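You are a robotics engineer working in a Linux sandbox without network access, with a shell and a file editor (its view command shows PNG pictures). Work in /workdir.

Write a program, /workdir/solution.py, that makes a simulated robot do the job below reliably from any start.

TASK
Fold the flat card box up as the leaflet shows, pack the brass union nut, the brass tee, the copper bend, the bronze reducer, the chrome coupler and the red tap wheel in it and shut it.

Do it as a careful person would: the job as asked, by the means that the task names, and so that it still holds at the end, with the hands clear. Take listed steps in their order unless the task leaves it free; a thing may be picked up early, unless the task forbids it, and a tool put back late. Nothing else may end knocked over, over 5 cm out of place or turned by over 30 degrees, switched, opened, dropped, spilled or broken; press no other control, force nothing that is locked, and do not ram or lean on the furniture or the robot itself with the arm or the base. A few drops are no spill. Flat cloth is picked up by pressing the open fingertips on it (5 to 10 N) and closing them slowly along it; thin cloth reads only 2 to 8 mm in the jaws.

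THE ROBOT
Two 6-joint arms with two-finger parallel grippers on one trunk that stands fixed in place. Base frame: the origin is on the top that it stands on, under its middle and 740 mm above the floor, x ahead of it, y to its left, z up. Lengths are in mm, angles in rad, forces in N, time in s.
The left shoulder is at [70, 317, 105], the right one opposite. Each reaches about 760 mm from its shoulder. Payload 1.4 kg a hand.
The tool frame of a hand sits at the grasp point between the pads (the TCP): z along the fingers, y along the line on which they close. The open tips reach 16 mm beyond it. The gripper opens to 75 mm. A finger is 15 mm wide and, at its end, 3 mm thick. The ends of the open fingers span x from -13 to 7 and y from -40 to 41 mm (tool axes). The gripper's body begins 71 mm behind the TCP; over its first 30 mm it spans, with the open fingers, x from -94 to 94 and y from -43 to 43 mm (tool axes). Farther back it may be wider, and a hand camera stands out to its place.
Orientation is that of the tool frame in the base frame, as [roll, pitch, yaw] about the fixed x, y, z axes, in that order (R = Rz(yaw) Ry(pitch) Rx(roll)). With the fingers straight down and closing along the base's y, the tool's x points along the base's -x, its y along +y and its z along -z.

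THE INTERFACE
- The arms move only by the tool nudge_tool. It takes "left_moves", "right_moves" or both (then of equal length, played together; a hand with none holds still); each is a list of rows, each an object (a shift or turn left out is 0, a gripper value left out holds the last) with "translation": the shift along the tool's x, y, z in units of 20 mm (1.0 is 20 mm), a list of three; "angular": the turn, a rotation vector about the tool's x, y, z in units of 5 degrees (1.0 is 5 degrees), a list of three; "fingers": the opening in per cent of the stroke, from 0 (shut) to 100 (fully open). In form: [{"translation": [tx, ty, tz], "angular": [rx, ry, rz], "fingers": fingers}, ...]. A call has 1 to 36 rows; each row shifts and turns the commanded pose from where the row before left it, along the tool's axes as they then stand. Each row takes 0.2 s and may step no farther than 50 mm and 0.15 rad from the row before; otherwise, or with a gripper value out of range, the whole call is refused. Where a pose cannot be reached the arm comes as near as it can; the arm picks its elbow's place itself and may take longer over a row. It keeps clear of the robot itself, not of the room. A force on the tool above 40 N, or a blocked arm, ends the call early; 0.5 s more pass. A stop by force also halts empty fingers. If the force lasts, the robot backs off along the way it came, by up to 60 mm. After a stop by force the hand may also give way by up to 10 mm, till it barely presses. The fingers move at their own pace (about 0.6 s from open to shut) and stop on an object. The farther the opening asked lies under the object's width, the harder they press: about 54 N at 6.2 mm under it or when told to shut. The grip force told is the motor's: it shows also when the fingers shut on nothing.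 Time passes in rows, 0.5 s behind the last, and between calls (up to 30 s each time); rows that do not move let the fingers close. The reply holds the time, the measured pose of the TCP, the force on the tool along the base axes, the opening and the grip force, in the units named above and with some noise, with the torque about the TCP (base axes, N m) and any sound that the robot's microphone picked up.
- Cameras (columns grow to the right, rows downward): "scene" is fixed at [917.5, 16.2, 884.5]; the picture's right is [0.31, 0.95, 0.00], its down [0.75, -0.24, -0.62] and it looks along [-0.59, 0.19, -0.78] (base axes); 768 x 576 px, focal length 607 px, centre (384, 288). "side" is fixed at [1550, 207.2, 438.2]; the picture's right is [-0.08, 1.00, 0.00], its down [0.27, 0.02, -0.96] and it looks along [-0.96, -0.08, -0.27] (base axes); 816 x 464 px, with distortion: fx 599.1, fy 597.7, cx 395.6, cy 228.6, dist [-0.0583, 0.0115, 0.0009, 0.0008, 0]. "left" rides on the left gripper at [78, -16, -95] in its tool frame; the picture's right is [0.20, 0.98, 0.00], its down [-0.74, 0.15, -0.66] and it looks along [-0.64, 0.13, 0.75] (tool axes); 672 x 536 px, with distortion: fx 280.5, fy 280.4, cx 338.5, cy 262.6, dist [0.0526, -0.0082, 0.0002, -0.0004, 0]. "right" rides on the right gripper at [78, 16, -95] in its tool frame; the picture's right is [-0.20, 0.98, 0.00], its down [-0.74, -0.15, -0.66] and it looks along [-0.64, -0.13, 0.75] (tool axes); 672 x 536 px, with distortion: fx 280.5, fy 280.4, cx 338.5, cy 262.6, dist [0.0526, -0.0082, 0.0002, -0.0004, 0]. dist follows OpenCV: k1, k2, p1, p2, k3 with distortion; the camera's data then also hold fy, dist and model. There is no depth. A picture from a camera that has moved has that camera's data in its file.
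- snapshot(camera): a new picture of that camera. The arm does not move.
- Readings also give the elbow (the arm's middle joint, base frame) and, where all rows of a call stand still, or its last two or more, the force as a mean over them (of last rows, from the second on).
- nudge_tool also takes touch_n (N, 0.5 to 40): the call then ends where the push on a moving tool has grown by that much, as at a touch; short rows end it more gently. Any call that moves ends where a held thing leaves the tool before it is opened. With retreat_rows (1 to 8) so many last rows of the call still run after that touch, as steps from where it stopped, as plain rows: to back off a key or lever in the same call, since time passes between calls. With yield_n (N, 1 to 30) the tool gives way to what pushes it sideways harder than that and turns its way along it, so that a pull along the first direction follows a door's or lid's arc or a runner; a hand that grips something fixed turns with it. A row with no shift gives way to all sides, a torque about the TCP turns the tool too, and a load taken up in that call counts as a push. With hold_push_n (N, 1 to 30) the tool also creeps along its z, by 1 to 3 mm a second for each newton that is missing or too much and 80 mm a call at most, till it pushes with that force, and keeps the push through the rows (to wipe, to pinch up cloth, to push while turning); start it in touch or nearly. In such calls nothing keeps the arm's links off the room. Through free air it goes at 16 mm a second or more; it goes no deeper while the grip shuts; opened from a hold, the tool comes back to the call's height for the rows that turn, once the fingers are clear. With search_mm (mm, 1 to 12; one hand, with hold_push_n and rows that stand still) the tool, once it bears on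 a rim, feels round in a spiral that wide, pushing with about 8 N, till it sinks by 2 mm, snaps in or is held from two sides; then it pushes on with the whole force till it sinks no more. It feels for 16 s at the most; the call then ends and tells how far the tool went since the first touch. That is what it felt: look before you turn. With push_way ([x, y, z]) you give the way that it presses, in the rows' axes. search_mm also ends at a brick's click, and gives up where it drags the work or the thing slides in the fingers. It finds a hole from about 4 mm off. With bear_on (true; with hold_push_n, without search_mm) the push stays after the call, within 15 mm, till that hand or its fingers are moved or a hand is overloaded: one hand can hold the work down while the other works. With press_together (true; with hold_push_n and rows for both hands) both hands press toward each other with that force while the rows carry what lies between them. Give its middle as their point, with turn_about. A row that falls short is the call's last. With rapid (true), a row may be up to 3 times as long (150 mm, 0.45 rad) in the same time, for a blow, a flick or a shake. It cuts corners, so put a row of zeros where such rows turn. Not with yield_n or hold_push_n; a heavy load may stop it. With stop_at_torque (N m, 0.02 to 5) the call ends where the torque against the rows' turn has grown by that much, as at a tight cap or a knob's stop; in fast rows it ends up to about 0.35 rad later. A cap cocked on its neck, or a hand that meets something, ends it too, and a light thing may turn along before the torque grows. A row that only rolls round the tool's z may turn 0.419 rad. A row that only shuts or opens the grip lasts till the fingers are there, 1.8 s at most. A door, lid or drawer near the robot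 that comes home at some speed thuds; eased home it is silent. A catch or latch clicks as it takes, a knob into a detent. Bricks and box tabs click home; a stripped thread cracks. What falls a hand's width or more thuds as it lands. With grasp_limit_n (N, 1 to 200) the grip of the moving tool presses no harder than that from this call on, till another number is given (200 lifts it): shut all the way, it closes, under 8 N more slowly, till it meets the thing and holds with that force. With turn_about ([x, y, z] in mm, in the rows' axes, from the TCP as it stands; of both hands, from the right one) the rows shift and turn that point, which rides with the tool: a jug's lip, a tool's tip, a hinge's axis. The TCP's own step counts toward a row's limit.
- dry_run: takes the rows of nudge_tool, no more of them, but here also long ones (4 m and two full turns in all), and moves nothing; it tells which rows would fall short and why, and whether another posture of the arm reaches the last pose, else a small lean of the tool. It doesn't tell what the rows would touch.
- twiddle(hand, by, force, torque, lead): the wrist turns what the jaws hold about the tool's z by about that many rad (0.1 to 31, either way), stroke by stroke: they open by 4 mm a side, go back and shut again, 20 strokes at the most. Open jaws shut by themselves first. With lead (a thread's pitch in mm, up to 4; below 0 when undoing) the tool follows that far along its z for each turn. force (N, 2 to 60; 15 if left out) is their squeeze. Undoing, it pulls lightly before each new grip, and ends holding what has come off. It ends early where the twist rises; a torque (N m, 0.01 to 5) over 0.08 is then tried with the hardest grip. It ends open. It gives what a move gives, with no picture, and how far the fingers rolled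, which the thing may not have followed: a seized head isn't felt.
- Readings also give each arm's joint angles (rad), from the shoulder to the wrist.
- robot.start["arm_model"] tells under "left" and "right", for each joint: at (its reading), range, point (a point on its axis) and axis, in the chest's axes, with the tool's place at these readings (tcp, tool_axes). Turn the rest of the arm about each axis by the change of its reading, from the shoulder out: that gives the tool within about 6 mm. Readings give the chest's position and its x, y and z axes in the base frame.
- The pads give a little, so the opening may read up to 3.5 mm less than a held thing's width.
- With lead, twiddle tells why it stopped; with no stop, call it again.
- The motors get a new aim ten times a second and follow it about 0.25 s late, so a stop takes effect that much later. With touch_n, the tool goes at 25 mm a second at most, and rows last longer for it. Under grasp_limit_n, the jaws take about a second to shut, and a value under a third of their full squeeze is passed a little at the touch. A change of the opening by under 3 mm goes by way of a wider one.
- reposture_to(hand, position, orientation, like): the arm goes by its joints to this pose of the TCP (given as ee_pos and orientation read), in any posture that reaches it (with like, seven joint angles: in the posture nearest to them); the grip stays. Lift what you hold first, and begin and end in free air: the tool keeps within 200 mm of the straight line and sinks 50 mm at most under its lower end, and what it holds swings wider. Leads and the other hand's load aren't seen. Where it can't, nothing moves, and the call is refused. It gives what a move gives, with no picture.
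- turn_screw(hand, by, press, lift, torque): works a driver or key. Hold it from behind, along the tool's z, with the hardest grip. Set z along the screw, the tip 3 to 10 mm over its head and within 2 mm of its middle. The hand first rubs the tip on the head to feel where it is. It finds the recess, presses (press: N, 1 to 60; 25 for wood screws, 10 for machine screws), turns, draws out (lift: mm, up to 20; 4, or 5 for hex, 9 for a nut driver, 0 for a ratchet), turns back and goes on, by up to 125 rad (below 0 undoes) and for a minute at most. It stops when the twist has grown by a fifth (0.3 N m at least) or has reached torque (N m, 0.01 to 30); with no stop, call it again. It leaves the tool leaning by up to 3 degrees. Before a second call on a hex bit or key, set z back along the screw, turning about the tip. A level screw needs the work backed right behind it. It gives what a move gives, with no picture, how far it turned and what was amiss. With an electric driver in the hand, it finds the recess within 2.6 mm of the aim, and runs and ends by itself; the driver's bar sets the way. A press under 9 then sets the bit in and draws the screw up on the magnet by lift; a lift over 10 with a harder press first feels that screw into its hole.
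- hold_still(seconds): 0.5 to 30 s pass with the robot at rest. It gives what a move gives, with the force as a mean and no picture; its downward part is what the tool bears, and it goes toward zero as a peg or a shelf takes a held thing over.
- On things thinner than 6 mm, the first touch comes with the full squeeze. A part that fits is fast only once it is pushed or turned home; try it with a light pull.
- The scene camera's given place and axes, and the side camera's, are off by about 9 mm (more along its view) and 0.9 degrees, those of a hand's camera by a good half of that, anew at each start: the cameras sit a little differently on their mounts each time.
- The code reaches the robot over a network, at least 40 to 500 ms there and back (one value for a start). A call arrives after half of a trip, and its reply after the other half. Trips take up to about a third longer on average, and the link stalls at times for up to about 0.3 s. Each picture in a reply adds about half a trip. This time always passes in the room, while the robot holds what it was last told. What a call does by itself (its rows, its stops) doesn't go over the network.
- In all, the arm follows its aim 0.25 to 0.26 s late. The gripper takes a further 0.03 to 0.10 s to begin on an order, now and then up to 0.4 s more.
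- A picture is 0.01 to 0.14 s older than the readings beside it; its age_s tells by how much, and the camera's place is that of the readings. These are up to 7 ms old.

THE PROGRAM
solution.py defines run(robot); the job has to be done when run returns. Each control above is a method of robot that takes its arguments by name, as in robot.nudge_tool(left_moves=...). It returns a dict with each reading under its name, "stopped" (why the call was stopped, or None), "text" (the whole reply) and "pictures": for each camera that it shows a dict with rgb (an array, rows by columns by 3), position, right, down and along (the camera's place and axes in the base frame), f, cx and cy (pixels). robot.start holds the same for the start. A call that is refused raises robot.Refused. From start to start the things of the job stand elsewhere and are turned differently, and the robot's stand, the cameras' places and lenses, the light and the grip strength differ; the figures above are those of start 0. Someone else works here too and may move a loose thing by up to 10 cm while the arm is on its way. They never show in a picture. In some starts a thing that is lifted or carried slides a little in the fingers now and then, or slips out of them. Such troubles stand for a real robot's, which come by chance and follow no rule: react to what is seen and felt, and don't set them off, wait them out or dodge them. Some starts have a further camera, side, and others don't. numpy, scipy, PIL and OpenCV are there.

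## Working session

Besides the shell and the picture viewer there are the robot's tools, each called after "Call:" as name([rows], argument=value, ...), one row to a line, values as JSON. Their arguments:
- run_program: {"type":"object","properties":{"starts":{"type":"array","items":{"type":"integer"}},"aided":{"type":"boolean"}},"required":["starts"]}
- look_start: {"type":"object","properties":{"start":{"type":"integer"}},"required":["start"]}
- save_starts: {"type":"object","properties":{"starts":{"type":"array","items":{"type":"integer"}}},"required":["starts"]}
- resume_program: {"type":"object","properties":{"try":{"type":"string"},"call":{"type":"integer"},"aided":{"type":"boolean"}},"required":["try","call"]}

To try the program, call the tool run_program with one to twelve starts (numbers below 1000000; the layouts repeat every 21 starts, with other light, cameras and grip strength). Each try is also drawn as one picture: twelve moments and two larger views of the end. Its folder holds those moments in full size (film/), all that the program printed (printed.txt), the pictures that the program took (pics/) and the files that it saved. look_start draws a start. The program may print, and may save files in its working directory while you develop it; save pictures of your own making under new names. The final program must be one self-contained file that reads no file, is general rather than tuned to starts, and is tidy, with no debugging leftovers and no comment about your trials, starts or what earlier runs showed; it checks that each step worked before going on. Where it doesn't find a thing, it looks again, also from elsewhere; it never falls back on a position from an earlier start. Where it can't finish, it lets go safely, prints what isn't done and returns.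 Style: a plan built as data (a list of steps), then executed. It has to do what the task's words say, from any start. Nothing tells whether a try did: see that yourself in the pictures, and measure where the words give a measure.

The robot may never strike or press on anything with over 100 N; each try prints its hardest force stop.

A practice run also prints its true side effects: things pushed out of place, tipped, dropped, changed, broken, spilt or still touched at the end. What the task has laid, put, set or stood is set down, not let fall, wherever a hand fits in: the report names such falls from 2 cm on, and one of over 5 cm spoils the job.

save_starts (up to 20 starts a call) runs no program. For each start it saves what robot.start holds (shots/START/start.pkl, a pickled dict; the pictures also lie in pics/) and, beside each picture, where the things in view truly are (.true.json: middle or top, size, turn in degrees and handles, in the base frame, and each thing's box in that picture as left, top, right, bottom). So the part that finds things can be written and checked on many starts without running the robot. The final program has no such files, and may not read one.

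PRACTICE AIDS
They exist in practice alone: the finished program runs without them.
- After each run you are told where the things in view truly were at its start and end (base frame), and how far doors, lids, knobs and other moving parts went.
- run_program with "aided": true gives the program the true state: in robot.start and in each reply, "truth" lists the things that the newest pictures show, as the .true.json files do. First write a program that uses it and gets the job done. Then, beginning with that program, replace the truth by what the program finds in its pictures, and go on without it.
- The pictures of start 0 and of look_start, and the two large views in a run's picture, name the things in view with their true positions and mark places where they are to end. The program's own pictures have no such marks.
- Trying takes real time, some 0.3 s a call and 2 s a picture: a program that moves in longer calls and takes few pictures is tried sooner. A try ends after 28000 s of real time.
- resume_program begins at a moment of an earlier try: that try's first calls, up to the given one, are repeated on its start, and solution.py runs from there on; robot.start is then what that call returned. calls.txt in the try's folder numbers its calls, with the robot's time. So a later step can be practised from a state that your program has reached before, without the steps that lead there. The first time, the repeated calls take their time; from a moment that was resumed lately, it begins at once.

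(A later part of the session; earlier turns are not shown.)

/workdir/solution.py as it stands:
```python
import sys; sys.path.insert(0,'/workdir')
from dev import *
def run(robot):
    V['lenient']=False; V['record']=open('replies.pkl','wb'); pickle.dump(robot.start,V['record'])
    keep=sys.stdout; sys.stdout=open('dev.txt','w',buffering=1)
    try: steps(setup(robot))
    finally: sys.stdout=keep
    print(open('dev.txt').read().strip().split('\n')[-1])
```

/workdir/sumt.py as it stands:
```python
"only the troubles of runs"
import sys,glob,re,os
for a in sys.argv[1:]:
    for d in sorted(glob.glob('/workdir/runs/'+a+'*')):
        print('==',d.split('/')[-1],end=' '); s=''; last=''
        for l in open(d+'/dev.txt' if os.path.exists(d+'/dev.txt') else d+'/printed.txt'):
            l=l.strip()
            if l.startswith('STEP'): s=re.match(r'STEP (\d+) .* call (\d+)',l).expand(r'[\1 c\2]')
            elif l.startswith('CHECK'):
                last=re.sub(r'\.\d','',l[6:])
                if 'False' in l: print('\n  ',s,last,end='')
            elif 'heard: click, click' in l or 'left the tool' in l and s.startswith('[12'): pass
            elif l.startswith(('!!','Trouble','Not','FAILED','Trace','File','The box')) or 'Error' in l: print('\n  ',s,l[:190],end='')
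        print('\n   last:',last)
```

Call:
run_program(starts=[4028,4032,4035,4038,4039,4041,4042,4048,4052], aided=true)

```text
start 4028: the program ran to its end; ended at 851 s after 485 calls; force stops 0; side effects: none; picture: runs/093_start4028/film.png
truly, at the start (base frame, mm): flat card box middle [188.0, 17.0, 2.0], turned 52.0 degrees; brass union nut middle [513.0, 264.0, 12.0], turned 176.0 degrees; flat card box inside top [187.0, 18.0, 3.0], turned 52.0 degrees; brass tee middle [451.0, 270.0, 14.0], turned 176.0 degrees; copper bend middle [381.0, 274.0, 13.0], turned 176.0 degrees; bronze reducer middle [507.0, 194.0, 14.0], turned 176.0 degrees; chrome coupler middle [445.0, 199.0, 14.0], turned 176.0 degrees; red tap wheel middle [384.0, 204.0, 13.0], turned 176.0 degrees; fittings tray middle [448.0, 231.0, 6.0], turned 176.0 degrees; pink t-shirt middle [255.0, 416.0, 35.0], its own corners (two of the hem, then the upper outer ends) [[309.0, 356.0, 2.0], [243.0, 397.0, 1.0], [313.0, 498.0, 1.0], [247.0, 322.0, 3.0]], the middle of its top edge [228.0, 519.0, 2.0], 17% lying open; flat card box right side middle [262.0, 110.0, 2.0], turned to 0.0 degrees (shut 90.0, open 0.0); flat card box inner wall middle [300.0, -72.0, 2.0], turned to 0.0 degrees (shut 90.0, open 0.0); flat card box right back ear middle [191.0, 167.0, 2.0], turned to 0.0 degrees (shut 90.0, open 0.0); flat card box right front ear middle [336.0, 52.0, 2.0], turned to -0.0 degrees (shut 90.0, open 0.0); flat card box left front ear middle [188.0, -135.0, 2.0], turned to -0.0 degrees (shut 90.0, open 0.0); flat card box wall top middle [280.0, -56.0, 2.0], turned to -0.0 degrees (shut 90.0, open 0.0)
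truly, at the end (base frame, mm): flat card box middle [264.0, 0.0, 2.0], turned 2.0 degrees; brass union nut middle [210.0, 21.0, 11.0], turned 75.0 degrees; flat card box inside top [264.0, 1.0, 3.0], turned 2.0 degrees; brass tee middle [262.0, 26.0, 13.0], turned 90.0 degrees; copper bend middle [313.0, 35.0, 12.0], turned 89.0 degrees; bronze reducer middle [211.0, -18.0, 13.0], turned 90.0 degrees; chrome coupler middle [260.0, -16.0, 13.0], turned 90.0 degrees; red tap wheel middle [314.0, -19.0, 12.0], turned 96.0 degrees; pink t-shirt middle [255.0, 416.0, 35.0], its own corners (two of the hem, then the upper outer ends) [[309.0, 356.0, 2.0], [243.0, 397.0, 1.0], [313.0, 498.0, 1.0], [247.0, 322.0, 3.0]], the middle of its top edge [228.0, 519.0, 2.0], 17% lying open; fittings tray middle [448.0, 231.0, 6.0], turned 176.0 degrees; flat card box right back ear middle [333.0, 66.0, 24.0], turned to 92.2 degrees (shut 90.0, open 0.0); flat card box back wall middle [262.0, 70.0, 24.0], turned to 87.7 degrees (shut 90.0, open 0.0); flat card box wall top middle [265.0, -66.0, 47.0], turned to 87.9 degrees (shut 90.0, open 0.0); flat card box right front ear middle [333.0, -64.0, 24.0], turned to 89.6 degrees (shut 90.0, open 0.0); flat card box front wall middle [265.0, -70.0, 24.0], turned to 89.3 degrees (shut 90.0, open 0.0); flat card box left back ear middle [191.0, 63.0, 24.0], turned to 92.1 degrees (shut 90.0, open 0.0)
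truly, parts that move: flat card box right side turns from 90 (shut) to 0 (open) degrees: 0 at the start, 0 to 136.1 on the way, 89.2 at the end; flat card box inner wall turns from 90 (shut) to 0 (open) degrees: 0 at the start, 0 to 108.2 on the way, 91.2 at the end; flat card box right back ear turns from 90 (shut) to 0 (open) degrees: 0 at the start, -1.1 to 172 on the way, 92.2 at the end; flat card box right front ear turns from 90 (shut) to 0 (open) degrees: -0 at the start, -3.4 to 152.7 on the way, 89.6 at the end; flat card box left front ear turns from 90 (shut) to 0 (open) degrees: -0 at the start, -5.6 to 146.2 on the way, 89.6 at the end; flat card box wall top turns from 90 (shut) to 0 (open) degrees: -0 at the start, -0 to 98.2 on the way, 87.9 at the end; flat card box front wall turns from 90 (shut) to 0 (open) degrees: -0 at the start, -0.8 to 91.9 on the way, 89.3 at the end; flat card box right lid wing turns from 90 (shut) to 0 (open) degrees: 0 at the start, 0 to 167.6 on the way, 92.6 at the end
END 33 call 485 t 851 real 1470 mem 611

start 4032: the program ran to its end; ended at 476 s after 285 calls; force stops 0; side effects: none; picture: runs/093_start4032/film.png
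truly, at the start (base frame, mm): flat card box middle [255.0, 144.0, 2.0], turned 40.0 degrees; brass union nut middle [527.0, 415.0, 12.0], turned -96.0 degrees; flat card box inside top [254.0, 145.0, 3.0], turned 40.0 degrees; brass tee middle [520.0, 353.0, 14.0], turned -96.0 degrees; copper bend middle [514.0, 283.0, 13.0], turned -96.0 degrees; bronze reducer middle [597.0, 408.0, 14.0], turned -96.0 degrees; chrome coupler middle [591.0, 346.0, 14.0], turned -96.0 degrees; red tap wheel middle [585.0, 284.0, 13.0], turned -96.0 degrees; pink t-shirt middle [361.0, 523.0, 35.0], its own corners (two of the hem, then the upper outer ends) [[415.0, 462.0, 2.0], [349.0, 503.0, 1.0], [419.0, 604.0, 1.0], [353.0, 428.0, 3.0]], the middle of its top edge [334.0, 625.0, 2.0], 17% lying open; flat card box right lid wing middle [223.0, 353.0, 2.0], turned to 0.0 degrees (shut 90.0, open 0.0); flat card box lid flap middle [89.0, 344.0, 2.0], turned to 0.0 degrees (shut 90.0, open 0.0); flat card box lid middle [141.0, 281.0, 2.0], turned to -0.0 degrees (shut 90.0, open 0.0); flat card box right back ear middle [289.0, 290.0, 2.0], turned to 0.0 degrees (shut 90.0, open 0.0); flat card box inner wall middle [346.0, 34.0, 2.0], turned to 0.0 degrees (shut 90.0, open 0.0); flat card box back wall middle [197.0, 214.0, 2.0], turned to -0.0 degrees (shut 90.0, open 0.0); flat card box left front ear middle [224.0, -5.0, 2.0], turned to -0.0 degrees (shut 90.0, open 0.0)
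truly, at the end (base frame, mm): flat card box middle [335.0, -54.0, 2.0], turned 45.0 degrees; brass union nut middle [527.0, 415.0, 12.0], turned -96.0 degrees; flat card box inside top [334.0, -52.0, 3.0], turned 45.0 degrees; brass tee middle [520.0, 353.0, 14.0], turned -96.0 degrees; copper bend middle [514.0, 283.0, 13.0], turned -96.0 degrees; bronze reducer middle [597.0, 408.0, 14.0], turned -96.0 degrees; chrome coupler middle [591.0, 346.0, 14.0], turned -96.0 degrees; red tap wheel middle [585.0, 284.0, 13.0], turned -96.0 degrees; pink t-shirt middle [361.0, 523.0, 35.0], its own corners (two of the hem, then the upper outer ends) [[415.0, 462.0, 2.0], [349.0, 503.0, 1.0], [419.0, 604.0, 1.0], [353.0, 428.0, 3.0]], the middle of its top edge [334.0, 625.0, 2.0], 17% lying open; fittings tray middle [559.0, 349.0, 6.0], turned -96.0 degrees; flat card box left front ear middle [331.0, -154.0, 29.0], turned to 85.0 degrees (shut 90.0, open 0.0); flat card box right lid wing middle [285.0, 151.0, 2.0], turned to 0.0 degrees (shut 90.0, open 0.0); flat card box inner wall middle [436.0, -155.0, 1.0], turned to -0.0 degrees (shut 90.0, open 0.0); flat card box wall top middle [418.0, -137.0, 1.0], turned to -0.0 degrees (shut 90.0, open 0.0); flat card box left side middle [263.0, -125.0, 24.0], turned to 78.3 degrees (shut 90.0, open 0.0); flat card box front wall middle [400.0, -119.0, 1.0], turned to -0.4 degrees (shut 90.0, open 0.0)
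truly, parts that move: flat card box right lid wing turns from 90 (shut) to 0 (open) degrees: 0 at the start, 0 to 0 on the way, 0 at the end; flat card box lid flap turns from 90 (shut) to 0 (open) degrees: 0 at the start, 0 to 0 on the way, -0 at the end; flat card box lid turns from 90 (shut) to 0 (open) degrees: -0 at the start, -0.1 to -0 on the way, -0 at the end; flat card box right back ear turns from 90 (shut) to 0 (open) degrees: 0 at the start, -1.3 to 172 on the way, 97.5 at the end; flat card box inner wall turns from 90 (shut) to 0 (open) degrees: 0 at the start, 0 to 0 on the way, -0 at the end; flat card box back wall turns from 90 (shut) to 0 (open) degrees: -0 at the start, -0 to 0.1 on the way, 0 at the end; flat card box left front ear turns from 90 (shut) to 0 (open) degrees: -0 at the start, -17.7 to 151.5 on the way, 85 at the end; flat card box wall top turns from 90 (shut) to 0 (open) degrees: -0 at the start, -0 to -0 on the way, -0 at the end
END 12 call 285 t 476 real 675 mem 331

start 4035: the program ran to its end; ended at 826 s after 485 calls; force stops 0; side effects: none; picture: runs/093_start4035/film.png
truly, at the start (base frame, mm): flat card box middle [226.0, 109.0, 2.0], turned 52.0 degrees; brass union nut middle [406.0, 317.0, 12.0], turned -44.0 degrees; flat card box inside top [225.0, 110.0, 3.0], turned 52.0 degrees; brass tee middle [449.0, 272.0, 14.0], turned -44.0 degrees; copper bend middle [501.0, 225.0, 13.0], turned -44.0 degrees; bronze reducer middle [455.0, 367.0, 14.0], turned -44.0 degrees; chrome coupler middle [499.0, 324.0, 14.0], turned -44.0 degrees; red tap wheel middle [544.0, 280.0, 13.0], turned -44.0 degrees; fittings tray middle [477.0, 301.0, 6.0], turned -44.0 degrees; flat card box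 right side middle [300.0, 203.0, 2.0], turned to 0.0 degrees (shut 90.0, open 0.0); flat card box right front ear middle [374.0, 145.0, 2.0], turned to -0.0 degrees (shut 90.0, open 0.0); flat card box right back ear middle [228.0, 259.0, 2.0], turned to 0.0 degrees (shut 90.0, open 0.0); pink t-shirt middle [326.0, 487.0, 35.0], its own corners (two of the hem, then the upper outer ends) [[380.0, 427.0, 2.0], [313.0, 468.0, 1.0], [384.0, 568.0, 1.0], [317.0, 393.0, 3.0]], the middle of its top edge [298.0, 589.0, 2.0], 17% lying open; flat card box right lid wing middle [150.0, 306.0, 2.0], turned to 0.0 degrees (shut 90.0, open 0.0); flat card box front wall middle [299.0, 52.0, 2.0], turned to -0.0 degrees (shut 90.0, open 0.0); flat card box wall top middle [319.0, 37.0, 2.0], turned to -0.0 degrees (shut 90.0, open 0.0)
truly, at the end (base frame, mm): flat card box middle [265.0, 1.0, 2.0], turned 2.0 degrees; brass union nut middle [211.0, 24.0, 11.0], turned -148.0 degrees; flat card box inside top [265.0, 3.0, 3.0], turned 2.0 degrees; brass tee middle [261.0, 29.0, 13.0], turned -88.0 degrees; copper bend middle [313.0, 21.0, 12.0], turned -91.0 degrees; bronze reducer middle [212.0, -18.0, 13.0], turned -147.0 degrees; chrome coupler middle [262.0, -21.0, 13.0], turned -89.0 degrees; red tap wheel middle [314.0, -16.0, 12.0], turned -150.0 degrees; pink t-shirt middle [326.0, 487.0, 35.0], its own corners (two of the hem, then the upper outer ends) [[380.0, 427.0, 2.0], [313.0, 468.0, 1.0], [384.0, 568.0, 1.0], [317.0, 393.0, 3.0]], the middle of its top edge [298.0, 589.0, 2.0], 17% lying open; fittings tray middle [478.0, 299.0, 6.0], turned -44.0 degrees; flat card box right back ear middle [334.0, 68.0, 24.0], turned to 91.0 degrees (shut 90.0, open 0.0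); flat card box back wall middle [263.0, 71.0, 24.0], turned to 87.5 degrees (shut 90.0, open 0.0); flat card box wall top middle [267.0, -65.0, 47.0], turned to 87.8 degrees (shut 90.0, open 0.0); flat card box right front ear middle [335.0, -63.0, 24.0], turned to 89.6 degrees (shut 90.0, open 0.0); flat card box front wall middle [267.0, -68.0, 24.0], turned to 89.3 degrees (shut 90.0, open 0.0); flat card box inner wall middle [267.0, -61.0, 25.0], turned to 91.3 degrees (shut 90.0, open 0.0)
truly, parts that move: flat card box right side turns from 90 (shut) to 0 (open) degrees: 0 at the start, 0 to 135.2 on the way, 89.2 at the end; flat card box right front ear turns from 90 (shut) to 0 (open) degrees: -0 at the start, -1.8 to 150.8 on the way, 89.6 at the end; flat card box right back ear turns from 90 (shut) to 0 (open) degrees: 0 at the start, -1.3 to 172 on the way, 91 at the end; flat card box right lid wing turns from 90 (shut) to 0 (open) degrees: 0 at the start, 0 to 167 on the way, 93.6 at the end; flat card box front wall turns from 90 (shut) to 0 (open) degrees: -0 at the start, -0.6 to 91.5 on the way, 89.3 at the end; flat card box wall top turns from 90 (shut) to 0 (open) degrees: -0 at the start, -0 to 98.3 on the way, 87.8 at the end; flat card box left front ear turns from 90 (shut) to 0 (open) degrees: -0 at the start, -8 to 146.5 on the way, 89.6 at the end; flat card box back wall turns from 90 (shut) to 0 (open) degrees: -0 at the start, -1.7 to 90.8 on the way, 87.5 at the end
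END 33 call 485 t 826 real 1421 mem 617

start 4038: the program ran to its end; ended at 941 s after 528 calls; force stops 0; side effects: none; picture: runs/093_start4038/film.png
truly, at the start (base frame, mm): flat card box middle [213.0, 71.0, 2.0], turned 32.0 degrees; brass union nut middle [608.0, 348.0, 12.0], turned 157.0 degrees; flat card box inside top [212.0, 73.0, 3.0], turned 32.0 degrees; brass tee middle [552.0, 374.0, 14.0], turned 157.0 degrees; copper bend middle [487.0, 401.0, 13.0], turned 156.0 degrees; bronze reducer middle [580.0, 284.0, 14.0], turned 157.0 degrees; chrome coupler middle [523.0, 309.0, 14.0], turned 157.0 degrees; red tap wheel middle [466.0, 333.0, 13.0], turned 157.0 degrees; pink t-shirt middle [323.0, 490.0, 33.0], its own corners (two of the hem, then the upper outer ends) [[380.0, 427.0, 2.0], [313.0, 468.0, 1.0], [384.0, 569.0, 1.0], [317.0, 393.0, 3.0]], the middle of its top edge [298.0, 589.0, 2.0], 17% lying open; flat card box inner wall middle [288.0, -51.0, 2.0], turned to 0.0 degrees (shut 90.0, open 0.0); flat card box wall top middle [275.0, -29.0, 2.0], turned to -0.0 degrees (shut 90.0, open 0.0); flat card box front wall middle [261.0, -7.0, 2.0], turned to -0.0 degrees (shut 90.0, open 0.0); flat card box right lid wing middle [210.0, 282.0, 2.0], turned to 0.0 degrees (shut 90.0, open 0.0); flat card box left front ear middle [161.0, -71.0, 2.0], turned to -0.0 degrees (shut 90.0, open 0.0); flat card box lid flap middle [76.0, 293.0, 2.0], turned to 0.0 degrees (shut 90.0, open 0.0); flat card box right front ear middle [364.0, 54.0, 2.0], turned to -0.0 degrees (shut 90.0, open 0.0)
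truly, at the end (base frame, mm): flat card box middle [269.0, 10.0, 2.0], turned 1.0 degrees; brass union nut middle [214.0, 36.0, 11.0], turned 52.0 degrees; flat card box inside top [269.0, 11.0, 3.0], turned 1.0 degrees; brass tee middle [263.0, 36.0, 13.0], turned 92.0 degrees; copper bend middle [318.0, 36.0, 12.0], turned 90.0 degrees; bronze reducer middle [214.0, -13.0, 13.0], turned 63.0 degrees; chrome coupler middle [265.0, -13.0, 13.0], turned 90.0 degrees; red tap wheel middle [316.0, -15.0, 12.0], turned 46.0 degrees; pink t-shirt middle [323.0, 490.0, 33.0], its own corners (two of the hem, then the upper outer ends) [[380.0, 427.0, 2.0], [313.0, 468.0, 1.0], [384.0, 569.0, 1.0], [317.0, 393.0, 3.0]], the middle of its top edge [298.0, 589.0, 2.0], 17% lying open; fittings tray middle [536.0, 336.0, 6.0], turned 157.0 degrees; flat card box right back ear middle [339.0, 75.0, 24.0], turned to 93.0 degrees (shut 90.0, open 0.0); flat card box back wall middle [268.0, 80.0, 24.0], turned to 87.8 degrees (shut 90.0, open 0.0); flat card box left back ear middle [197.0, 73.0, 24.0], turned to 92.7 degrees (shut 90.0, open 0.0); flat card box right lid wing middle [359.0, 16.0, 26.0], turned to 94.9 degrees (shut 90.0, open 0.0); flat card box wall top middle [270.0, -56.0, 47.0], turned to 87.0 degrees (shut 90.0, open 0.0); flat card box right front ear middle [337.0, -55.0, 24.0], turned to 89.6 degrees (shut 90.0, open 0.0)
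truly, parts that move: flat card box inner wall turns from 90 (shut) to 0 (open) degrees: 0 at the start, 0 to 108.4 on the way, 92.1 at the end; flat card box wall top turns from 90 (shut) to 0 (open) degrees: -0 at the start, -0 to 95.5 on the way, 87 at the end; flat card box front wall turns from 90 (shut) to 0 (open) degrees: -0 at the start, -0.9 to 91.9 on the way, 89.3 at the end; flat card box right lid wing turns from 90 (shut) to 0 (open) degrees: 0 at the start, 0 to 168.8 on the way, 94.9 at the end; flat card box left front ear turns from 90 (shut) to 0 (open) degrees: -0 at the start, -7.2 to 147.9 on the way, 89.6 at the end; flat card box lid flap turns from 90 (shut) to 0 (open) degrees: 0 at the start, 0 to 107.9 on the way, 84.5 at the end; flat card box right front ear turns from 90 (shut) to 0 (open) degrees: -0 at the start, -1.2 to 148.4 on the way, 89.6 at the end; flat card box right back ear turns from 90 (shut) to 0 (open) degrees: 0 at the start, -1.1 to 172 on the way, 93 at the end
END 33 call 528 t 941 real 1618 mem 616

start 4039: the program ran to its end; ended at 899 s after 496 calls; force stops 0; side effects: none; picture: runs/093_start4039/film.png
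truly, at the start (base frame, mm): flat card box middle [224.0, 87.0, 2.0], turned 27.0 degrees; brass union nut middle [450.0, 295.0, 12.0], turned -51.0 degrees; flat card box inside top [223.0, 88.0, 3.0], turned 27.0 degrees; brass tee middle [488.0, 245.0, 14.0], turned -51.0 degrees; copper bend middle [533.0, 192.0, 13.0], turned -51.0 degrees; bronze reducer middle [504.0, 339.0, 14.0], turned -51.0 degrees; chrome coupler middle [543.0, 291.0, 14.0], turned -51.0 degrees; red tap wheel middle [582.0, 242.0, 13.0], turned -51.0 degrees; fittings tray middle [519.0, 270.0, 6.0], turned -51.0 degrees; flat card box right back ear middle [289.0, 222.0, 2.0], turned to 0.0 degrees (shut 90.0, open 0.0); flat card box right lid wing middle [240.0, 298.0, 2.0], turned to 0.0 degrees (shut 90.0, open 0.0); flat card box right side middle [331.0, 140.0, 2.0], turned to 0.0 degrees (shut 90.0, open 0.0); pink t-shirt middle [326.0, 487.0, 35.0], its own corners (two of the hem, then the upper outer ends) [[380.0, 427.0, 2.0], [313.0, 468.0, 1.0], [384.0, 568.0, 1.0], [317.0, 393.0, 3.0]], the middle of its top edge [298.0, 589.0, 2.0], 17% lying open; flat card box right front ear middle [373.0, 56.0, 2.0], turned to -0.0 degrees (shut 90.0, open 0.0); flat card box back wall middle [183.0, 169.0, 2.0], turned to -0.0 degrees (shut 90.0, open 0.0); flat card box lid middle [144.0, 246.0, 2.0], turned to -0.0 degrees (shut 90.0, open 0.0)
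truly, at the end (base frame, mm): flat card box middle [257.0, -7.0, 2.0], turned 1.0 degrees; brass union nut middle [204.0, 17.0, 11.0], turned -148.0 degrees; flat card box inside top [257.0, -6.0, 3.0], turned 1.0 degrees; brass tee middle [256.0, 18.0, 13.0], turned -91.0 degrees; copper bend middle [309.0, 16.0, 12.0], turned -89.0 degrees; bronze reducer middle [203.0, -33.0, 13.0], turned -148.0 degrees; chrome coupler middle [258.0, -31.0, 13.0], turned -179.0 degrees; red tap wheel middle [308.0, -28.0, 12.0], turned -143.0 degrees; pink t-shirt middle [326.0, 487.0, 35.0], its own corners (two of the hem, then the upper outer ends) [[380.0, 427.0, 2.0], [313.0, 468.0, 1.0], [384.0, 568.0, 1.0], [317.0, 393.0, 3.0]], the middle of its top edge [298.0, 589.0, 2.0], 17% lying open; fittings tray middle [519.0, 270.0, 6.0], turned -51.0 degrees; flat card box right back ear middle [327.0, 59.0, 24.0], turned to 91.5 degrees (shut 90.0, open 0.0); flat card box back wall middle [256.0, 63.0, 24.0], turned to 88.0 degrees (shut 90.0, open 0.0); flat card box wall top middle [258.0, -73.0, 47.0], turned to 90.3 degrees (shut 90.0, open 0.0); flat card box right front ear middle [326.0, -72.0, 24.0], turned to 89.6 degrees (shut 90.0, open 0.0); flat card box front wall middle [258.0, -77.0, 24.0], turned to 89.4 degrees (shut 90.0, open 0.0); flat card box inner wall middle [258.0, -70.0, 24.0], turned to 90.3 degrees (shut 90.0, open 0.0)
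truly, parts that move: flat card box right back ear turns from 90 (shut) to 0 (open) degrees: 0 at the start, -1.1 to 172 on the way, 91.5 at the end; flat card box right lid wing turns from 90 (shut) to 0 (open) degrees: 0 at the start, 0 to 169 on the way, 95.5 at the end; flat card box right side turns from 90 (shut) to 0 (open) degrees: 0 at the start, 0 to 136 on the way, 89.3 at the end; flat card box right front ear turns from 90 (shut) to 0 (open) degrees: -0 at the start, -3.2 to 150.3 on the way, 89.6 at the end; flat card box back wall turns from 90 (shut) to 0 (open) degrees: -0 at the start, -1.4 to 90.9 on the way, 88 at the end; flat card box lid turns from 90 (shut) to 0 (open) degrees: -0 at the start, -0.7 to 94.8 on the way, 94.8 at the end; flat card box inner wall turns from 90 (shut) to 0 (open) degrees: 0 at the start, 0 to 108.7 on the way, 90.3 at the end; flat card box lid flap turns from 90 (shut) to 0 (open) degrees: 0 at the start, 0 to 108.4 on the way, 83.2 at the end
END 33 call 496 t 899 real 1531 mem 610

start 4041: the program ran to its end; ended at 949 s after 485 calls; force stops 0; side effects: none; picture: runs/093_start4041/film.png
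truly, at the start (base frame, mm): flat card box middle [192.0, 91.0, 2.0], turned 50.0 degrees; brass union nut middle [486.0, 177.0, 12.0], turned 35.0 degrees; flat card box inside top [190.0, 92.0, 3.0], turned 50.0 degrees; brass tee middle [537.0, 211.0, 14.0], turned 35.0 degrees; copper bend middle [594.0, 253.0, 13.0], turned 35.0 degrees; bronze reducer middle [445.0, 234.0, 14.0], turned 35.0 degrees; chrome coupler middle [496.0, 270.0, 14.0], turned 35.0 degrees; red tap wheel middle [546.0, 305.0, 13.0], turned 35.0 degrees; fittings tray middle [514.0, 243.0, 6.0], turned 35.0 degrees; pink t-shirt middle [291.0, 452.0, 35.0], its own corners (two of the hem, then the upper outer ends) [[344.0, 392.0, 2.0], [278.0, 432.0, 1.0], [349.0, 533.0, 1.0], [282.0, 357.0, 3.0]], the middle of its top edge [263.0, 554.0, 2.0], 17% lying open; flat card box right side middle [267.0, 183.0, 2.0], turned to 0.0 degrees (shut 90.0, open 0.0); flat card box right front ear middle [340.0, 123.0, 2.0], turned to -0.0 degrees (shut 90.0, open 0.0); flat card box right back ear middle [197.0, 241.0, 2.0], turned to 0.0 degrees (shut 90.0, open 0.0); flat card box right lid wing middle [121.0, 290.0, 2.0], turned to 0.0 degrees (shut 90.0, open 0.0); flat card box front wall middle [262.0, 33.0, 2.0], turned to -0.0 degrees (shut 90.0, open 0.0); flat card box wall top middle [282.0, 16.0, 2.0], turned to -0.0 degrees (shut 90.0, open 0.0)
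truly, at the end (base frame, mm): flat card box middle [262.0, 0.0, 2.0], turned 0.0 degrees; brass union nut middle [209.0, 24.0, 11.0], turned -54.0 degrees; flat card box inside top [262.0, 2.0, 3.0], turned 0.0 degrees; brass tee middle [259.0, 24.0, 13.0], turned -92.0 degrees; copper bend middle [310.0, 19.0, 12.0], turned -89.0 degrees; bronze reducer middle [208.0, -21.0, 13.0], turned -57.0 degrees; chrome coupler middle [260.0, -28.0, 13.0], turned -88.0 degrees; red tap wheel middle [311.0, -24.0, 12.0], turned -61.0 degrees; pink t-shirt middle [291.0, 452.0, 35.0], its own corners (two of the hem, then the upper outer ends) [[344.0, 392.0, 2.0], [278.0, 432.0, 1.0], [349.0, 533.0, 1.0], [282.0, 357.0, 3.0]], the middle of its top edge [263.0, 554.0, 2.0], 17% lying open; fittings tray middle [514.0, 245.0, 6.0], turned 35.0 degrees; flat card box right back ear middle [333.0, 64.0, 24.0], turned to 95.1 degrees (shut 90.0, open 0.0); flat card box back wall middle [261.0, 70.0, 24.0], turned to 88.1 degrees (shut 90.0, open 0.0); flat card box right front ear middle [330.0, -65.0, 24.0], turned to 89.6 degrees (shut 90.0, open 0.0); flat card box wall top middle [262.0, -66.0, 47.0], turned to 87.8 degrees (shut 90.0, open 0.0); flat card box front wall middle [262.0, -69.0, 24.0], turned to 89.3 degrees (shut 90.0, open 0.0); flat card box left back ear middle [190.0, 63.0, 24.0], turned to 94.9 degrees (shut 90.0, open 0.0)
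truly, parts that move: flat card box right side turns from 90 (shut) to 0 (open) degrees: 0 at the start, 0 to 135 on the way, 89.2 at the end; flat card box right front ear turns from 90 (shut) to 0 (open) degrees: -0 at the start, -1.4 to 148.7 on the way, 89.6 at the end; flat card box right back ear turns from 90 (shut) to 0 (open) degrees: 0 at the start, -1.4 to 172 on the way, 95.1 at the end; flat card box right lid wing turns from 90 (shut) to 0 (open) degrees: 0 at the start, 0 to 168.5 on the way, 95.8 at the end; flat card box front wall turns from 90 (shut) to 0 (open) degrees: -0 at the start, -0.3 to 91.4 on the way, 89.3 at the end; flat card box wall top turns from 90 (shut) to 0 (open) degrees: -0 at the start, -0 to 98.4 on the way, 87.8 at the end; flat card box inner wall turns from 90 (shut) to 0 (open) degrees: 0 at the start, 0 to 108 on the way, 91.2 at the end; flat card box left front ear turns from 90 (shut) to 0 (open) degrees: -0 at the start, -8.1 to 147.8 on the way, 89.6 at the end
END 33 call 485 t 949 real 1528 mem 649

start 4042: the program ran to its end; ended at 834 s after 490 calls; force stops 0; side effects: none; picture: runs/093_start4042/film.png
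truly, at the start (base frame, mm): flat card box middle [214.0, 62.0, 2.0], turned 64.0 degrees; brass union nut middle [478.0, 380.0, 12.0], turned -125.0 degrees; flat card box inside top [213.0, 63.0, 3.0], turned 64.0 degrees; brass tee middle [442.0, 330.0, 14.0], turned -125.0 degrees; copper bend middle [403.0, 271.0, 13.0], turned -125.0 degrees; bronze reducer middle [536.0, 340.0, 14.0], turned -125.0 degrees; chrome coupler middle [501.0, 289.0, 14.0], turned -125.0 degrees; red tap wheel middle [466.0, 238.0, 13.0], turned -125.0 degrees; fittings tray middle [474.0, 307.0, 6.0], turned -125.0 degrees; pink t-shirt middle [291.0, 452.0, 35.0], its own corners (two of the hem, then the upper outer ends) [[344.0, 392.0, 2.0], [278.0, 432.0, 1.0], [349.0, 533.0, 1.0], [282.0, 357.0, 3.0]], the middle of its top edge [263.0, 554.0, 2.0], 17% lying open; flat card box right front ear middle [351.0, 127.0, 2.0], turned to -0.0 degrees (shut 90.0, open 0.0); flat card box right side middle [266.0, 169.0, 2.0], turned to 0.0 degrees (shut 90.0, open 0.0); flat card box right back ear middle [184.0, 209.0, 2.0], turned to 0.0 degrees (shut 90.0, open 0.0); flat card box left front ear middle [247.0, -86.0, 2.0], turned to -0.0 degrees (shut 90.0, open 0.0); flat card box front wall middle [297.0, 22.0, 2.0], turned to -0.0 degrees (shut 90.0, open 0.0); flat card box wall top middle [320.0, 10.0, 2.0], turned to -0.0 degrees (shut 90.0, open 0.0)
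truly, at the end (base frame, mm): flat card box middle [259.0, -2.0, 2.0], turned 1.0 degrees; brass union nut middle [203.0, 24.0, 11.0], turned 115.0 degrees; flat card box inside top [259.0, -1.0, 3.0], turned 1.0 degrees; brass tee middle [257.0, 21.0, 13.0], turned -180.0 degrees; copper bend middle [310.0, 16.0, 12.0], turned 177.0 degrees; bronze reducer middle [207.0, -25.0, 13.0], turned 153.0 degrees; chrome coupler middle [257.0, -28.0, 13.0], turned -178.0 degrees; red tap wheel middle [308.0, -27.0, 12.0], turned 149.0 degrees; pink t-shirt middle [291.0, 452.0, 35.0], its own corners (two of the hem, then the upper outer ends) [[344.0, 392.0, 2.0], [278.0, 432.0, 1.0], [349.0, 533.0, 1.0], [282.0, 357.0, 3.0]], the middle of its top edge [263.0, 554.0, 2.0], 17% lying open; fittings tray middle [473.0, 303.0, 6.0], turned -125.0 degrees; flat card box right back ear middle [329.0, 65.0, 24.0], turned to 90.4 degrees (shut 90.0, open 0.0); flat card box back wall middle [258.0, 68.0, 24.0], turned to 87.5 degrees (shut 90.0, open 0.0); flat card box right front ear middle [329.0, -67.0, 24.0], turned to 89.6 degrees (shut 90.0, open 0.0); flat card box wall top middle [261.0, -69.0, 47.0], turned to 88.3 degrees (shut 90.0, open 0.0); flat card box front wall middle [261.0, -72.0, 24.0], turned to 89.3 degrees (shut 90.0, open 0.0); flat card box inner wall middle [261.0, -65.0, 25.0], turned to 90.8 degrees (shut 90.0, open 0.0)
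truly, parts that move: flat card box right front ear turns from 90 (shut) to 0 (open) degrees: -0 at the start, -1.7 to 150.4 on the way, 89.6 at the end; flat card box right side turns from 90 (shut) to 0 (open) degrees: 0 at the start, 0 to 135.2 on the way, 89.2 at the end; flat card box right back ear turns from 90 (shut) to 0 (open) degrees: 0 at the start, -1.4 to 172 on the way, 90.4 at the end; flat card box left front ear turns from 90 (shut) to 0 (open) degrees: -0 at the start, -4.9 to 147.2 on the way, 89.6 at the end; flat card box front wall turns from 90 (shut) to 0 (open) degrees: -0 at the start, -0.6 to 92 on the way, 89.3 at the end; flat card box wall top turns from 90 (shut) to 0 (open) degrees: -0 at the start, -0 to 98 on the way, 88.3 at the end; flat card box inner wall turns from 90 (shut) to 0 (open) degrees: 0 at the start, 0 to 108.7 on the way, 90.8 at the end; flat card box right lid wing turns from 90 (shut) to 0 (open) degrees: 0 at the start, 0 to 168.9 on the way, 95.1 at the end
END 33 call 490 t 834 real 1409 mem 616

start 4048: the program ran to its end; ended at 871 s after 494 calls; force stops 0; side effects: none; picture: runs/093_start4048/film.png
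truly, at the start (base frame, mm): flat card box middle [208.0, 77.0, 2.0], turned 23.0 degrees; brass union nut middle [444.0, 263.0, 12.0], turned 3.0 degrees; flat card box inside top [207.0, 78.0, 3.0], turned 23.0 degrees; brass tee middle [506.0, 265.0, 14.0], turned 3.0 degrees; copper bend middle [576.0, 271.0, 13.0], turned 3.0 degrees; bronze reducer middle [440.0, 333.0, 14.0], turned 3.0 degrees; chrome coupler middle [502.0, 337.0, 14.0], turned 3.0 degrees; red tap wheel middle [564.0, 340.0, 13.0], turned 3.0 degrees; fittings tray middle [504.0, 305.0, 6.0], turned 3.0 degrees; flat card box right back ear middle [283.0, 207.0, 2.0], turned to 0.0 degrees (shut 90.0, open 0.0); flat card box right lid wing middle [239.0, 286.0, 2.0], turned to 0.0 degrees (shut 90.0, open 0.0); pink t-shirt middle [326.0, 487.0, 35.0], its own corners (two of the hem, then the upper outer ends) [[380.0, 427.0, 2.0], [313.0, 468.0, 1.0], [384.0, 568.0, 1.0], [317.0, 393.0, 3.0]], the middle of its top edge [298.0, 589.0, 2.0], 17% lying open; flat card box right side middle [318.0, 122.0, 2.0], turned to 0.0 degrees (shut 90.0, open 0.0); flat card box back wall middle [172.0, 162.0, 2.0], turned to -0.0 degrees (shut 90.0, open 0.0); flat card box lid middle [139.0, 241.0, 2.0], turned to -0.0 degrees (shut 90.0, open 0.0); flat card box right front ear middle [354.0, 35.0, 2.0], turned to -0.0 degrees (shut 90.0, open 0.0)
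truly, at the end (base frame, mm): flat card box middle [260.0, -7.0, 2.0], turned 2.0 degrees; brass union nut middle [205.0, 15.0, 11.0], turned -89.0 degrees; flat card box inside top [260.0, -5.0, 3.0], turned 2.0 degrees; brass tee middle [256.0, 21.0, 13.0], turned -89.0 degrees; copper bend middle [308.0, 14.0, 12.0], turned -91.0 degrees; bronze reducer middle [207.0, -29.0, 13.0], turned -88.0 degrees; chrome coupler middle [259.0, -34.0, 13.0], turned -89.0 degrees; red tap wheel middle [311.0, -26.0, 12.0], turned -98.0 degrees; pink t-shirt middle [326.0, 487.0, 35.0], its own corners (two of the hem, then the upper outer ends) [[380.0, 427.0, 2.0], [313.0, 468.0, 1.0], [384.0, 568.0, 1.0], [317.0, 393.0, 3.0]], the middle of its top edge [298.0, 589.0, 2.0], 17% lying open; fittings tray middle [506.0, 297.0, 6.0], turned 3.0 degrees; flat card box right back ear middle [330.0, 61.0, 24.0], turned to 89.9 degrees (shut 90.0, open 0.0); flat card box back wall middle [258.0, 63.0, 24.0], turned to 87.5 degrees (shut 90.0, open 0.0); flat card box wall top middle [262.0, -73.0, 47.0], turned to 89.2 degrees (shut 90.0, open 0.0); flat card box right front ear middle [330.0, -71.0, 24.0], turned to 89.6 degrees (shut 90.0, open 0.0); flat card box front wall middle [262.0, -76.0, 24.0], turned to 89.4 degrees (shut 90.0, open 0.0); flat card box inner wall middle [262.0, -70.0, 25.0], turned to 91.3 degrees (shut 90.0, open 0.0)
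truly, parts that move: flat card box right back ear turns from 90 (shut) to 0 (open) degrees: 0 at the start, -1.3 to 171.9 on the way, 89.9 at the end; flat card box right lid wing turns from 90 (shut) to 0 (open) degrees: 0 at the start, 0 to 169.4 on the way, 95.1 at the end; flat card box right side turns from 90 (shut) to 0 (open) degrees: 0 at the start, 0 to 135.3 on the way, 89.2 at the end; flat card box back wall turns from 90 (shut) to 0 (open) degrees: -0 at the start, -1.3 to 90.8 on the way, 87.5 at the end; flat card box lid turns from 90 (shut) to 0 (open) degrees: -0 at the start, -0.9 to 95.3 on the way, 95.3 at the end; flat card box right front ear turns from 90 (shut) to 0 (open) degrees: -0 at the start, -1.9 to 149.6 on the way, 89.6 at the end; flat card box inner wall turns from 90 (shut) to 0 (open) degrees: 0 at the start, 0 to 108.6 on the way, 91.3 at the end; flat card box wall top turns from 90 (shut) to 0 (open) degrees: -0 at the start, -0 to 98.4 on the way, 89.2 at the end
END 33 call 494 t 871 real 1448 mem 633

start 4052: the program ran to its end; ended at 870 s after 493 calls; force stops 0; side effects: none; picture: runs/093_start4052/film.png
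truly, at the start (base frame, mm): flat card box middle [230.0, 86.0, 2.0], turned 68.0 degrees; brass union nut middle [473.0, 368.0, 12.0], turned -78.0 degrees; flat card box inside top [228.0, 87.0, 3.0], turned 68.0 degrees; brass tee middle [484.0, 307.0, 14.0], turned -78.0 degrees; copper bend middle [500.0, 238.0, 13.0], turned -78.0 degrees; bronze reducer middle [541.0, 382.0, 14.0], turned -78.0 degrees; chrome coupler middle [554.0, 321.0, 14.0], turned -78.0 degrees; red tap wheel middle [567.0, 261.0, 13.0], turned -78.0 degrees; pink t-shirt middle [323.0, 491.0, 33.0], its own corners (two of the hem, then the upper outer ends) [[380.0, 426.0, 2.0], [313.0, 468.0, 1.0], [384.0, 568.0, 1.0], [317.0, 393.0, 3.0]], the middle of its top edge [298.0, 590.0, 2.0], 17% lying open; flat card box left front ear middle [272.0, -60.0, 2.0], turned to -0.0 degrees (shut 90.0, open 0.0); flat card box right lid wing middle [104.0, 255.0, 2.0], turned to 0.0 degrees (shut 90.0, open 0.0); flat card box right back ear middle [191.0, 231.0, 2.0], turned to 0.0 degrees (shut 90.0, open 0.0); flat card box inner wall middle [362.0, 32.0, 2.0], turned to 0.0 degrees (shut 90.0, open 0.0); flat card box wall top middle [339.0, 42.0, 2.0], turned to -0.0 degrees (shut 90.0, open 0.0); flat card box left side middle [185.0, -24.0, 2.0], turned to 0.0 degrees (shut 90.0, open 0.0); flat card box right side middle [275.0, 196.0, 2.0], turned to 0.0 degrees (shut 90.0, open 0.0)
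truly, at the end (base frame, mm): flat card box middle [266.0, 3.0, 2.0], turned 2.0 degrees; brass union nut middle [211.0, 24.0, 11.0], turned 149.0 degrees; flat card box inside top [266.0, 5.0, 3.0], turned 2.0 degrees; brass tee middle [263.0, 22.0, 13.0], turned 178.0 degrees; copper bend middle [316.0, 20.0, 12.0], turned 179.0 degrees; bronze reducer middle [212.0, -15.0, 13.0], turned 176.0 degrees; chrome coupler middle [265.0, -18.0, 13.0], turned -179.0 degrees; red tap wheel middle [316.0, -18.0, 12.0], turned -176.0 degrees; pink t-shirt middle [323.0, 491.0, 33.0], its own corners (two of the hem, then the upper outer ends) [[380.0, 426.0, 2.0], [313.0, 468.0, 1.0], [384.0, 568.0, 1.0], [317.0, 393.0, 3.0]], the middle of its top edge [298.0, 590.0, 2.0], 17% lying open; fittings tray middle [524.0, 311.0, 6.0], turned -78.0 degrees; flat card box right back ear middle [335.0, 70.0, 24.0], turned to 92.8 degrees (shut 90.0, open 0.0); flat card box back wall middle [264.0, 73.0, 24.0], turned to 87.8 degrees (shut 90.0, open 0.0); flat card box wall top middle [268.0, -63.0, 47.0], turned to 87.3 degrees (shut 90.0, open 0.0); flat card box right front ear middle [336.0, -61.0, 24.0], turned to 89.6 degrees (shut 90.0, open 0.0); flat card box front wall middle [268.0, -66.0, 24.0], turned to 89.3 degrees (shut 90.0, open 0.0); flat card box inner wall middle [268.0, -59.0, 25.0], turned to 91.8 degrees (shut 90.0, open 0.0)
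truly, parts that move: flat card box left front ear turns from 90 (shut) to 0 (open) degrees: -0 at the start, -4.2 to 147.9 on the way, 89.6 at the end; flat card box right lid wing turns from 90 (shut) to 0 (open) degrees: 0 at the start, 0 to 169.2 on the way, 94.9 at the end; flat card box right back ear turns from 90 (shut) to 0 (open) degrees: 0 at the start, -1.2 to 172 on the way, 92.8 at the end; flat card box inner wall turns from 90 (shut) to 0 (open) degrees: 0 at the start, 0 to 108.9 on the way, 91.8 at the end; flat card box wall top turns from 90 (shut) to 0 (open) degrees: -0 at the start, -0 to 97.5 on the way, 87.3 at the end; flat card box left side turns from 90 (shut) to 0 (open) degrees: 0 at the start, -0.1 to 136.5 on the way, 89.2 at the end; flat card box right side turns from 90 (shut) to 0 (open) degrees: 0 at the start, 0 to 135.8 on the way, 89.2 at the end; flat card box front wall turns from 90 (shut) to 0 (open) degrees: -0 at the start, -0.5 to 91.9 on the way, 89.3 at the end
END 33 call 493 t 870 real 1458 mem 618
```

```bash
cd /workdir; cp prog.py solution.py; cp prog.py prog_093.py; python3 sumt.py 093; sed -n '/STEP 10/,$p' runs/093_start4032/dev.txt | cut -c1-170 | head -60; cat rr.py
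```

```text
== 093_start4028 
   last: True bw 89/87 lid 92/95 f 88/84
== 093_start4032 
   [11 c218] !! 220 stopped in row 30 (left hand): the arm was blocked (hand on something outside); the commanded pose is now the measured one
   [11 c218] Trouble in the step 'raise the front wall': stopped in row 30 (left hand): the arm was blocked (hand on something outside); the commanded pose is now the measured one.
   [11 c218] False fw 0/None
   [11 c218] !! 236 stopped in row 12 (left hand): the arm was blocked (hand on something outside); the commanded pose is now the measured one
   [11 c218] Trouble in the step 'raise the front wall': stopped in row 12 (left hand): the arm was blocked (hand on something outside); the commanded pose is now the measured one.
   [11 c218] False fw 0/None
   [11 c218] !! 252 stopped in row 12 (left hand): the arm was blocked (hand on something outside); the commanded pose is now the measured one
   [11 c218] Trouble in the step 'raise the front wall': stopped in row 12 (left hand): the arm was blocked (hand on something outside); the commanded pose is now the measured one.
   [11 c218] False fw 0/None
   [11 c218] !! 268 stopped in row 12 (left hand): the arm was blocked (hand on something outside); the commanded pose is now the measured one
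   [11 c218] Trouble in the step 'raise the front wall': stopped in row 12 (left hand): the arm was blocked (hand on something outside); the commanded pose is now the measured one.
   [11 c218] False fw 0/None
   [11 c218] FAILED the step 'raise the front wall' does not work
   last: False fw 0/None
== 093_start4035 
   last: True bw 89/87 lid 92/95 f 88/84
== 093_start4038 
   [13 c240] !! 264 stopped in row 8 (right hand): the held thing left the tool; the commanded pose is now the measured one
   [13 c240] Trouble in the step 'fold the inner wall down': the inner wall does not give way.
   last: True bw 89/87 lid 92/95 f 88/84
== 093_start4039 
   last: True bw 89/88 lid 92/94 f 88/83
== 093_start4041 
   last: True bw 89/88 lid 92/94 f 88/85
== 093_start4042 
   last: True bw 89/87 lid 92/95 f 88/84
== 093_start4048 
   last: True bw 89/87 lid 92/95 f 88/82
== 093_start4052 
   last: True bw 89/87 lid 92/95 f 88/84
STEP 10 set the left side upright call 214 t 358 real 522 mem 331
   view 44 r true (-59.4 32.6 -0.0) rbe
     find_box (-52.5 36.4 -0.2) q0.58 0.1s
     find_angle left side 80 q0.56 0.2s
  CHECK True ls 80/78.3
STEP 11 raise the front wall call 218 t 368 real 537 mem 331
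  !! 220 stopped in row 30 (left hand): the arm was blocked (hand on something outside); the commanded pose is now the measured one
Trouble in the step 'raise the front wall': stopped in row 30 (left hand): the arm was blocked (hand on something outside); the commanded pose is now the measured one.
   view 45 r true (-58.0 31.2 -0.0) rbe
     find_box (-50.0 33.4 -0.2) q0.61 0.0s
     find_angle front wall 0 q0.55 0.2s
   view 46 r true (-58.0 31.2 -0.0) ls=
     find_box (-50.5 32.9 -0.2) q0.56 0.1s
     find_angle front wall 0 q0.57 0.4s
   view 47 s true (-58.0 31.2 -0.0) ls=
     find_box (-50.5 32.4 -0.2) q0.56 0.2s
     find_angle front wall 0 q0.56 0.6s
  CHECK False fw 0/None
   view 48 l true (-58.0 31.2 -0.0) rbe
   view 49 r true (-58.0 31.2 -0.0) rbe
     find_box (-50.5 30.9 -0.5) q0.50 0.1s
  !! 236 stopped in row 12 (left hand): the arm was blocked (hand on something outside); the commanded pose is now the measured one
Trouble in the step 'raise the front wall': stopped in row 12 (left hand): the arm was blocked (hand on something outside); the commanded pose is now the measured one.
   view 50 r true (-57.3 29.1 -0.0) rbe
     find_box (-50.5 29.4 0.0) q0.59 0.0s
     find_angle front wall 0 q0.54 0.2s
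   view 51 r true (-57.3 29.1 -0.0) rbe
     find_box (-50.0 30.9 0.0) q0.56 0.1s
     find_angle front wall 0 q0.58 0.4s
   view 52 s true (-57.3 29.1 -0.0) rbe
     find_box (-50.0 30.9 0.0) q0.56 0.2s
     find_angle front wall 0 q0.57 0.6s
  CHECK False fw 0/None
   view 53 l true (-57.3 29.1 -0.0) rbe
   view 54 r true (-57.3 29.1 -0.0) rbe
     find_box (-49.0 30.4 -0.2) q0.44 0.1s
  !! 252 stopped in row 12 (left hand): the arm was blocked (hand on something outside); the commanded pose is now the measured one
Trouble in the step 'raise the front wall': stopped in row 12 (left hand): the arm was blocked (hand on something outside); the commanded pose is now the measured one.
   view 55 r true (-56.6 28.4 -0.0) rbe
     find_box (-49.0 31.9 -0.3) q0.59 0.0s
     find_angle front wall 0 q0.54 0.2s
   view 56 r true (-56.6 28.4 -0.0) ls=
     find_box (-49.5 30.9 -0.2) q0.54 0.2s
     find_angle front wall 0 q0.58 0.4s
   view 57 s true (-56.6 28.4 -0.0) ls=
     find_box (-49.5 30.4 -0.2) q0.55 0.2s
     find_angle front wall 0 q0.57 0.7s
  CHECK False fw 0/None
   view 58 l true (-56.6 28.4 -0.0) rbe
   view 59 r true (-56.6 28.4 -0.0) rbe
     find_box (-48.5 29.9 0.0) q0.41 0.1s
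  !! 268 stopped in row 12 (left hand): the arm was blocked (hand on something outside); the commanded pose is now the measured one
Trouble in the step 'raise the front wall': stopped in row 12 (left hand): the arm was blocked (hand on something outside); the commanded pose is now the measured one.
   view 60 r true (-55.9 26.2 -0.0) rbe
     find_box (-48.5 29.9 -0.3) q0.59 0.0s
     find_angle front wall 0 q0.53 0.2s
   view 61 r true (-55.9 26.2 -0.0) ls=
     find_box (-48.0 29.4 0.0) q0.56 0.1s
     find_angle front wall 0 q0.58 0.4s
   view 62 s true (-55.9 26.2 -0.0) ls=
"hand records of a run between two calls"
import pickle,numpy as np,sys,glob
from prog import *
np.set_printoptions(precision=1,suppress=True)
L,R=pickle.load(open(sorted(glob.glob('/workdir/runs/'+sys.argv[1]+'*/log.pkl'),key=len)[0],'rb'))
lo,hi=(int(sys.argv[2]),int(sys.argv[3])) if len(sys.argv)>3 else (0,9999)
for r in R:
    if lo<=r['call']<=hi: print(r['call'],r['h'][0],r['at'][:3,3],r['aim'][:3,3],r['push'],r['F'],'w%.1f'%r['w'],'t%.0f'%r['t'])
```

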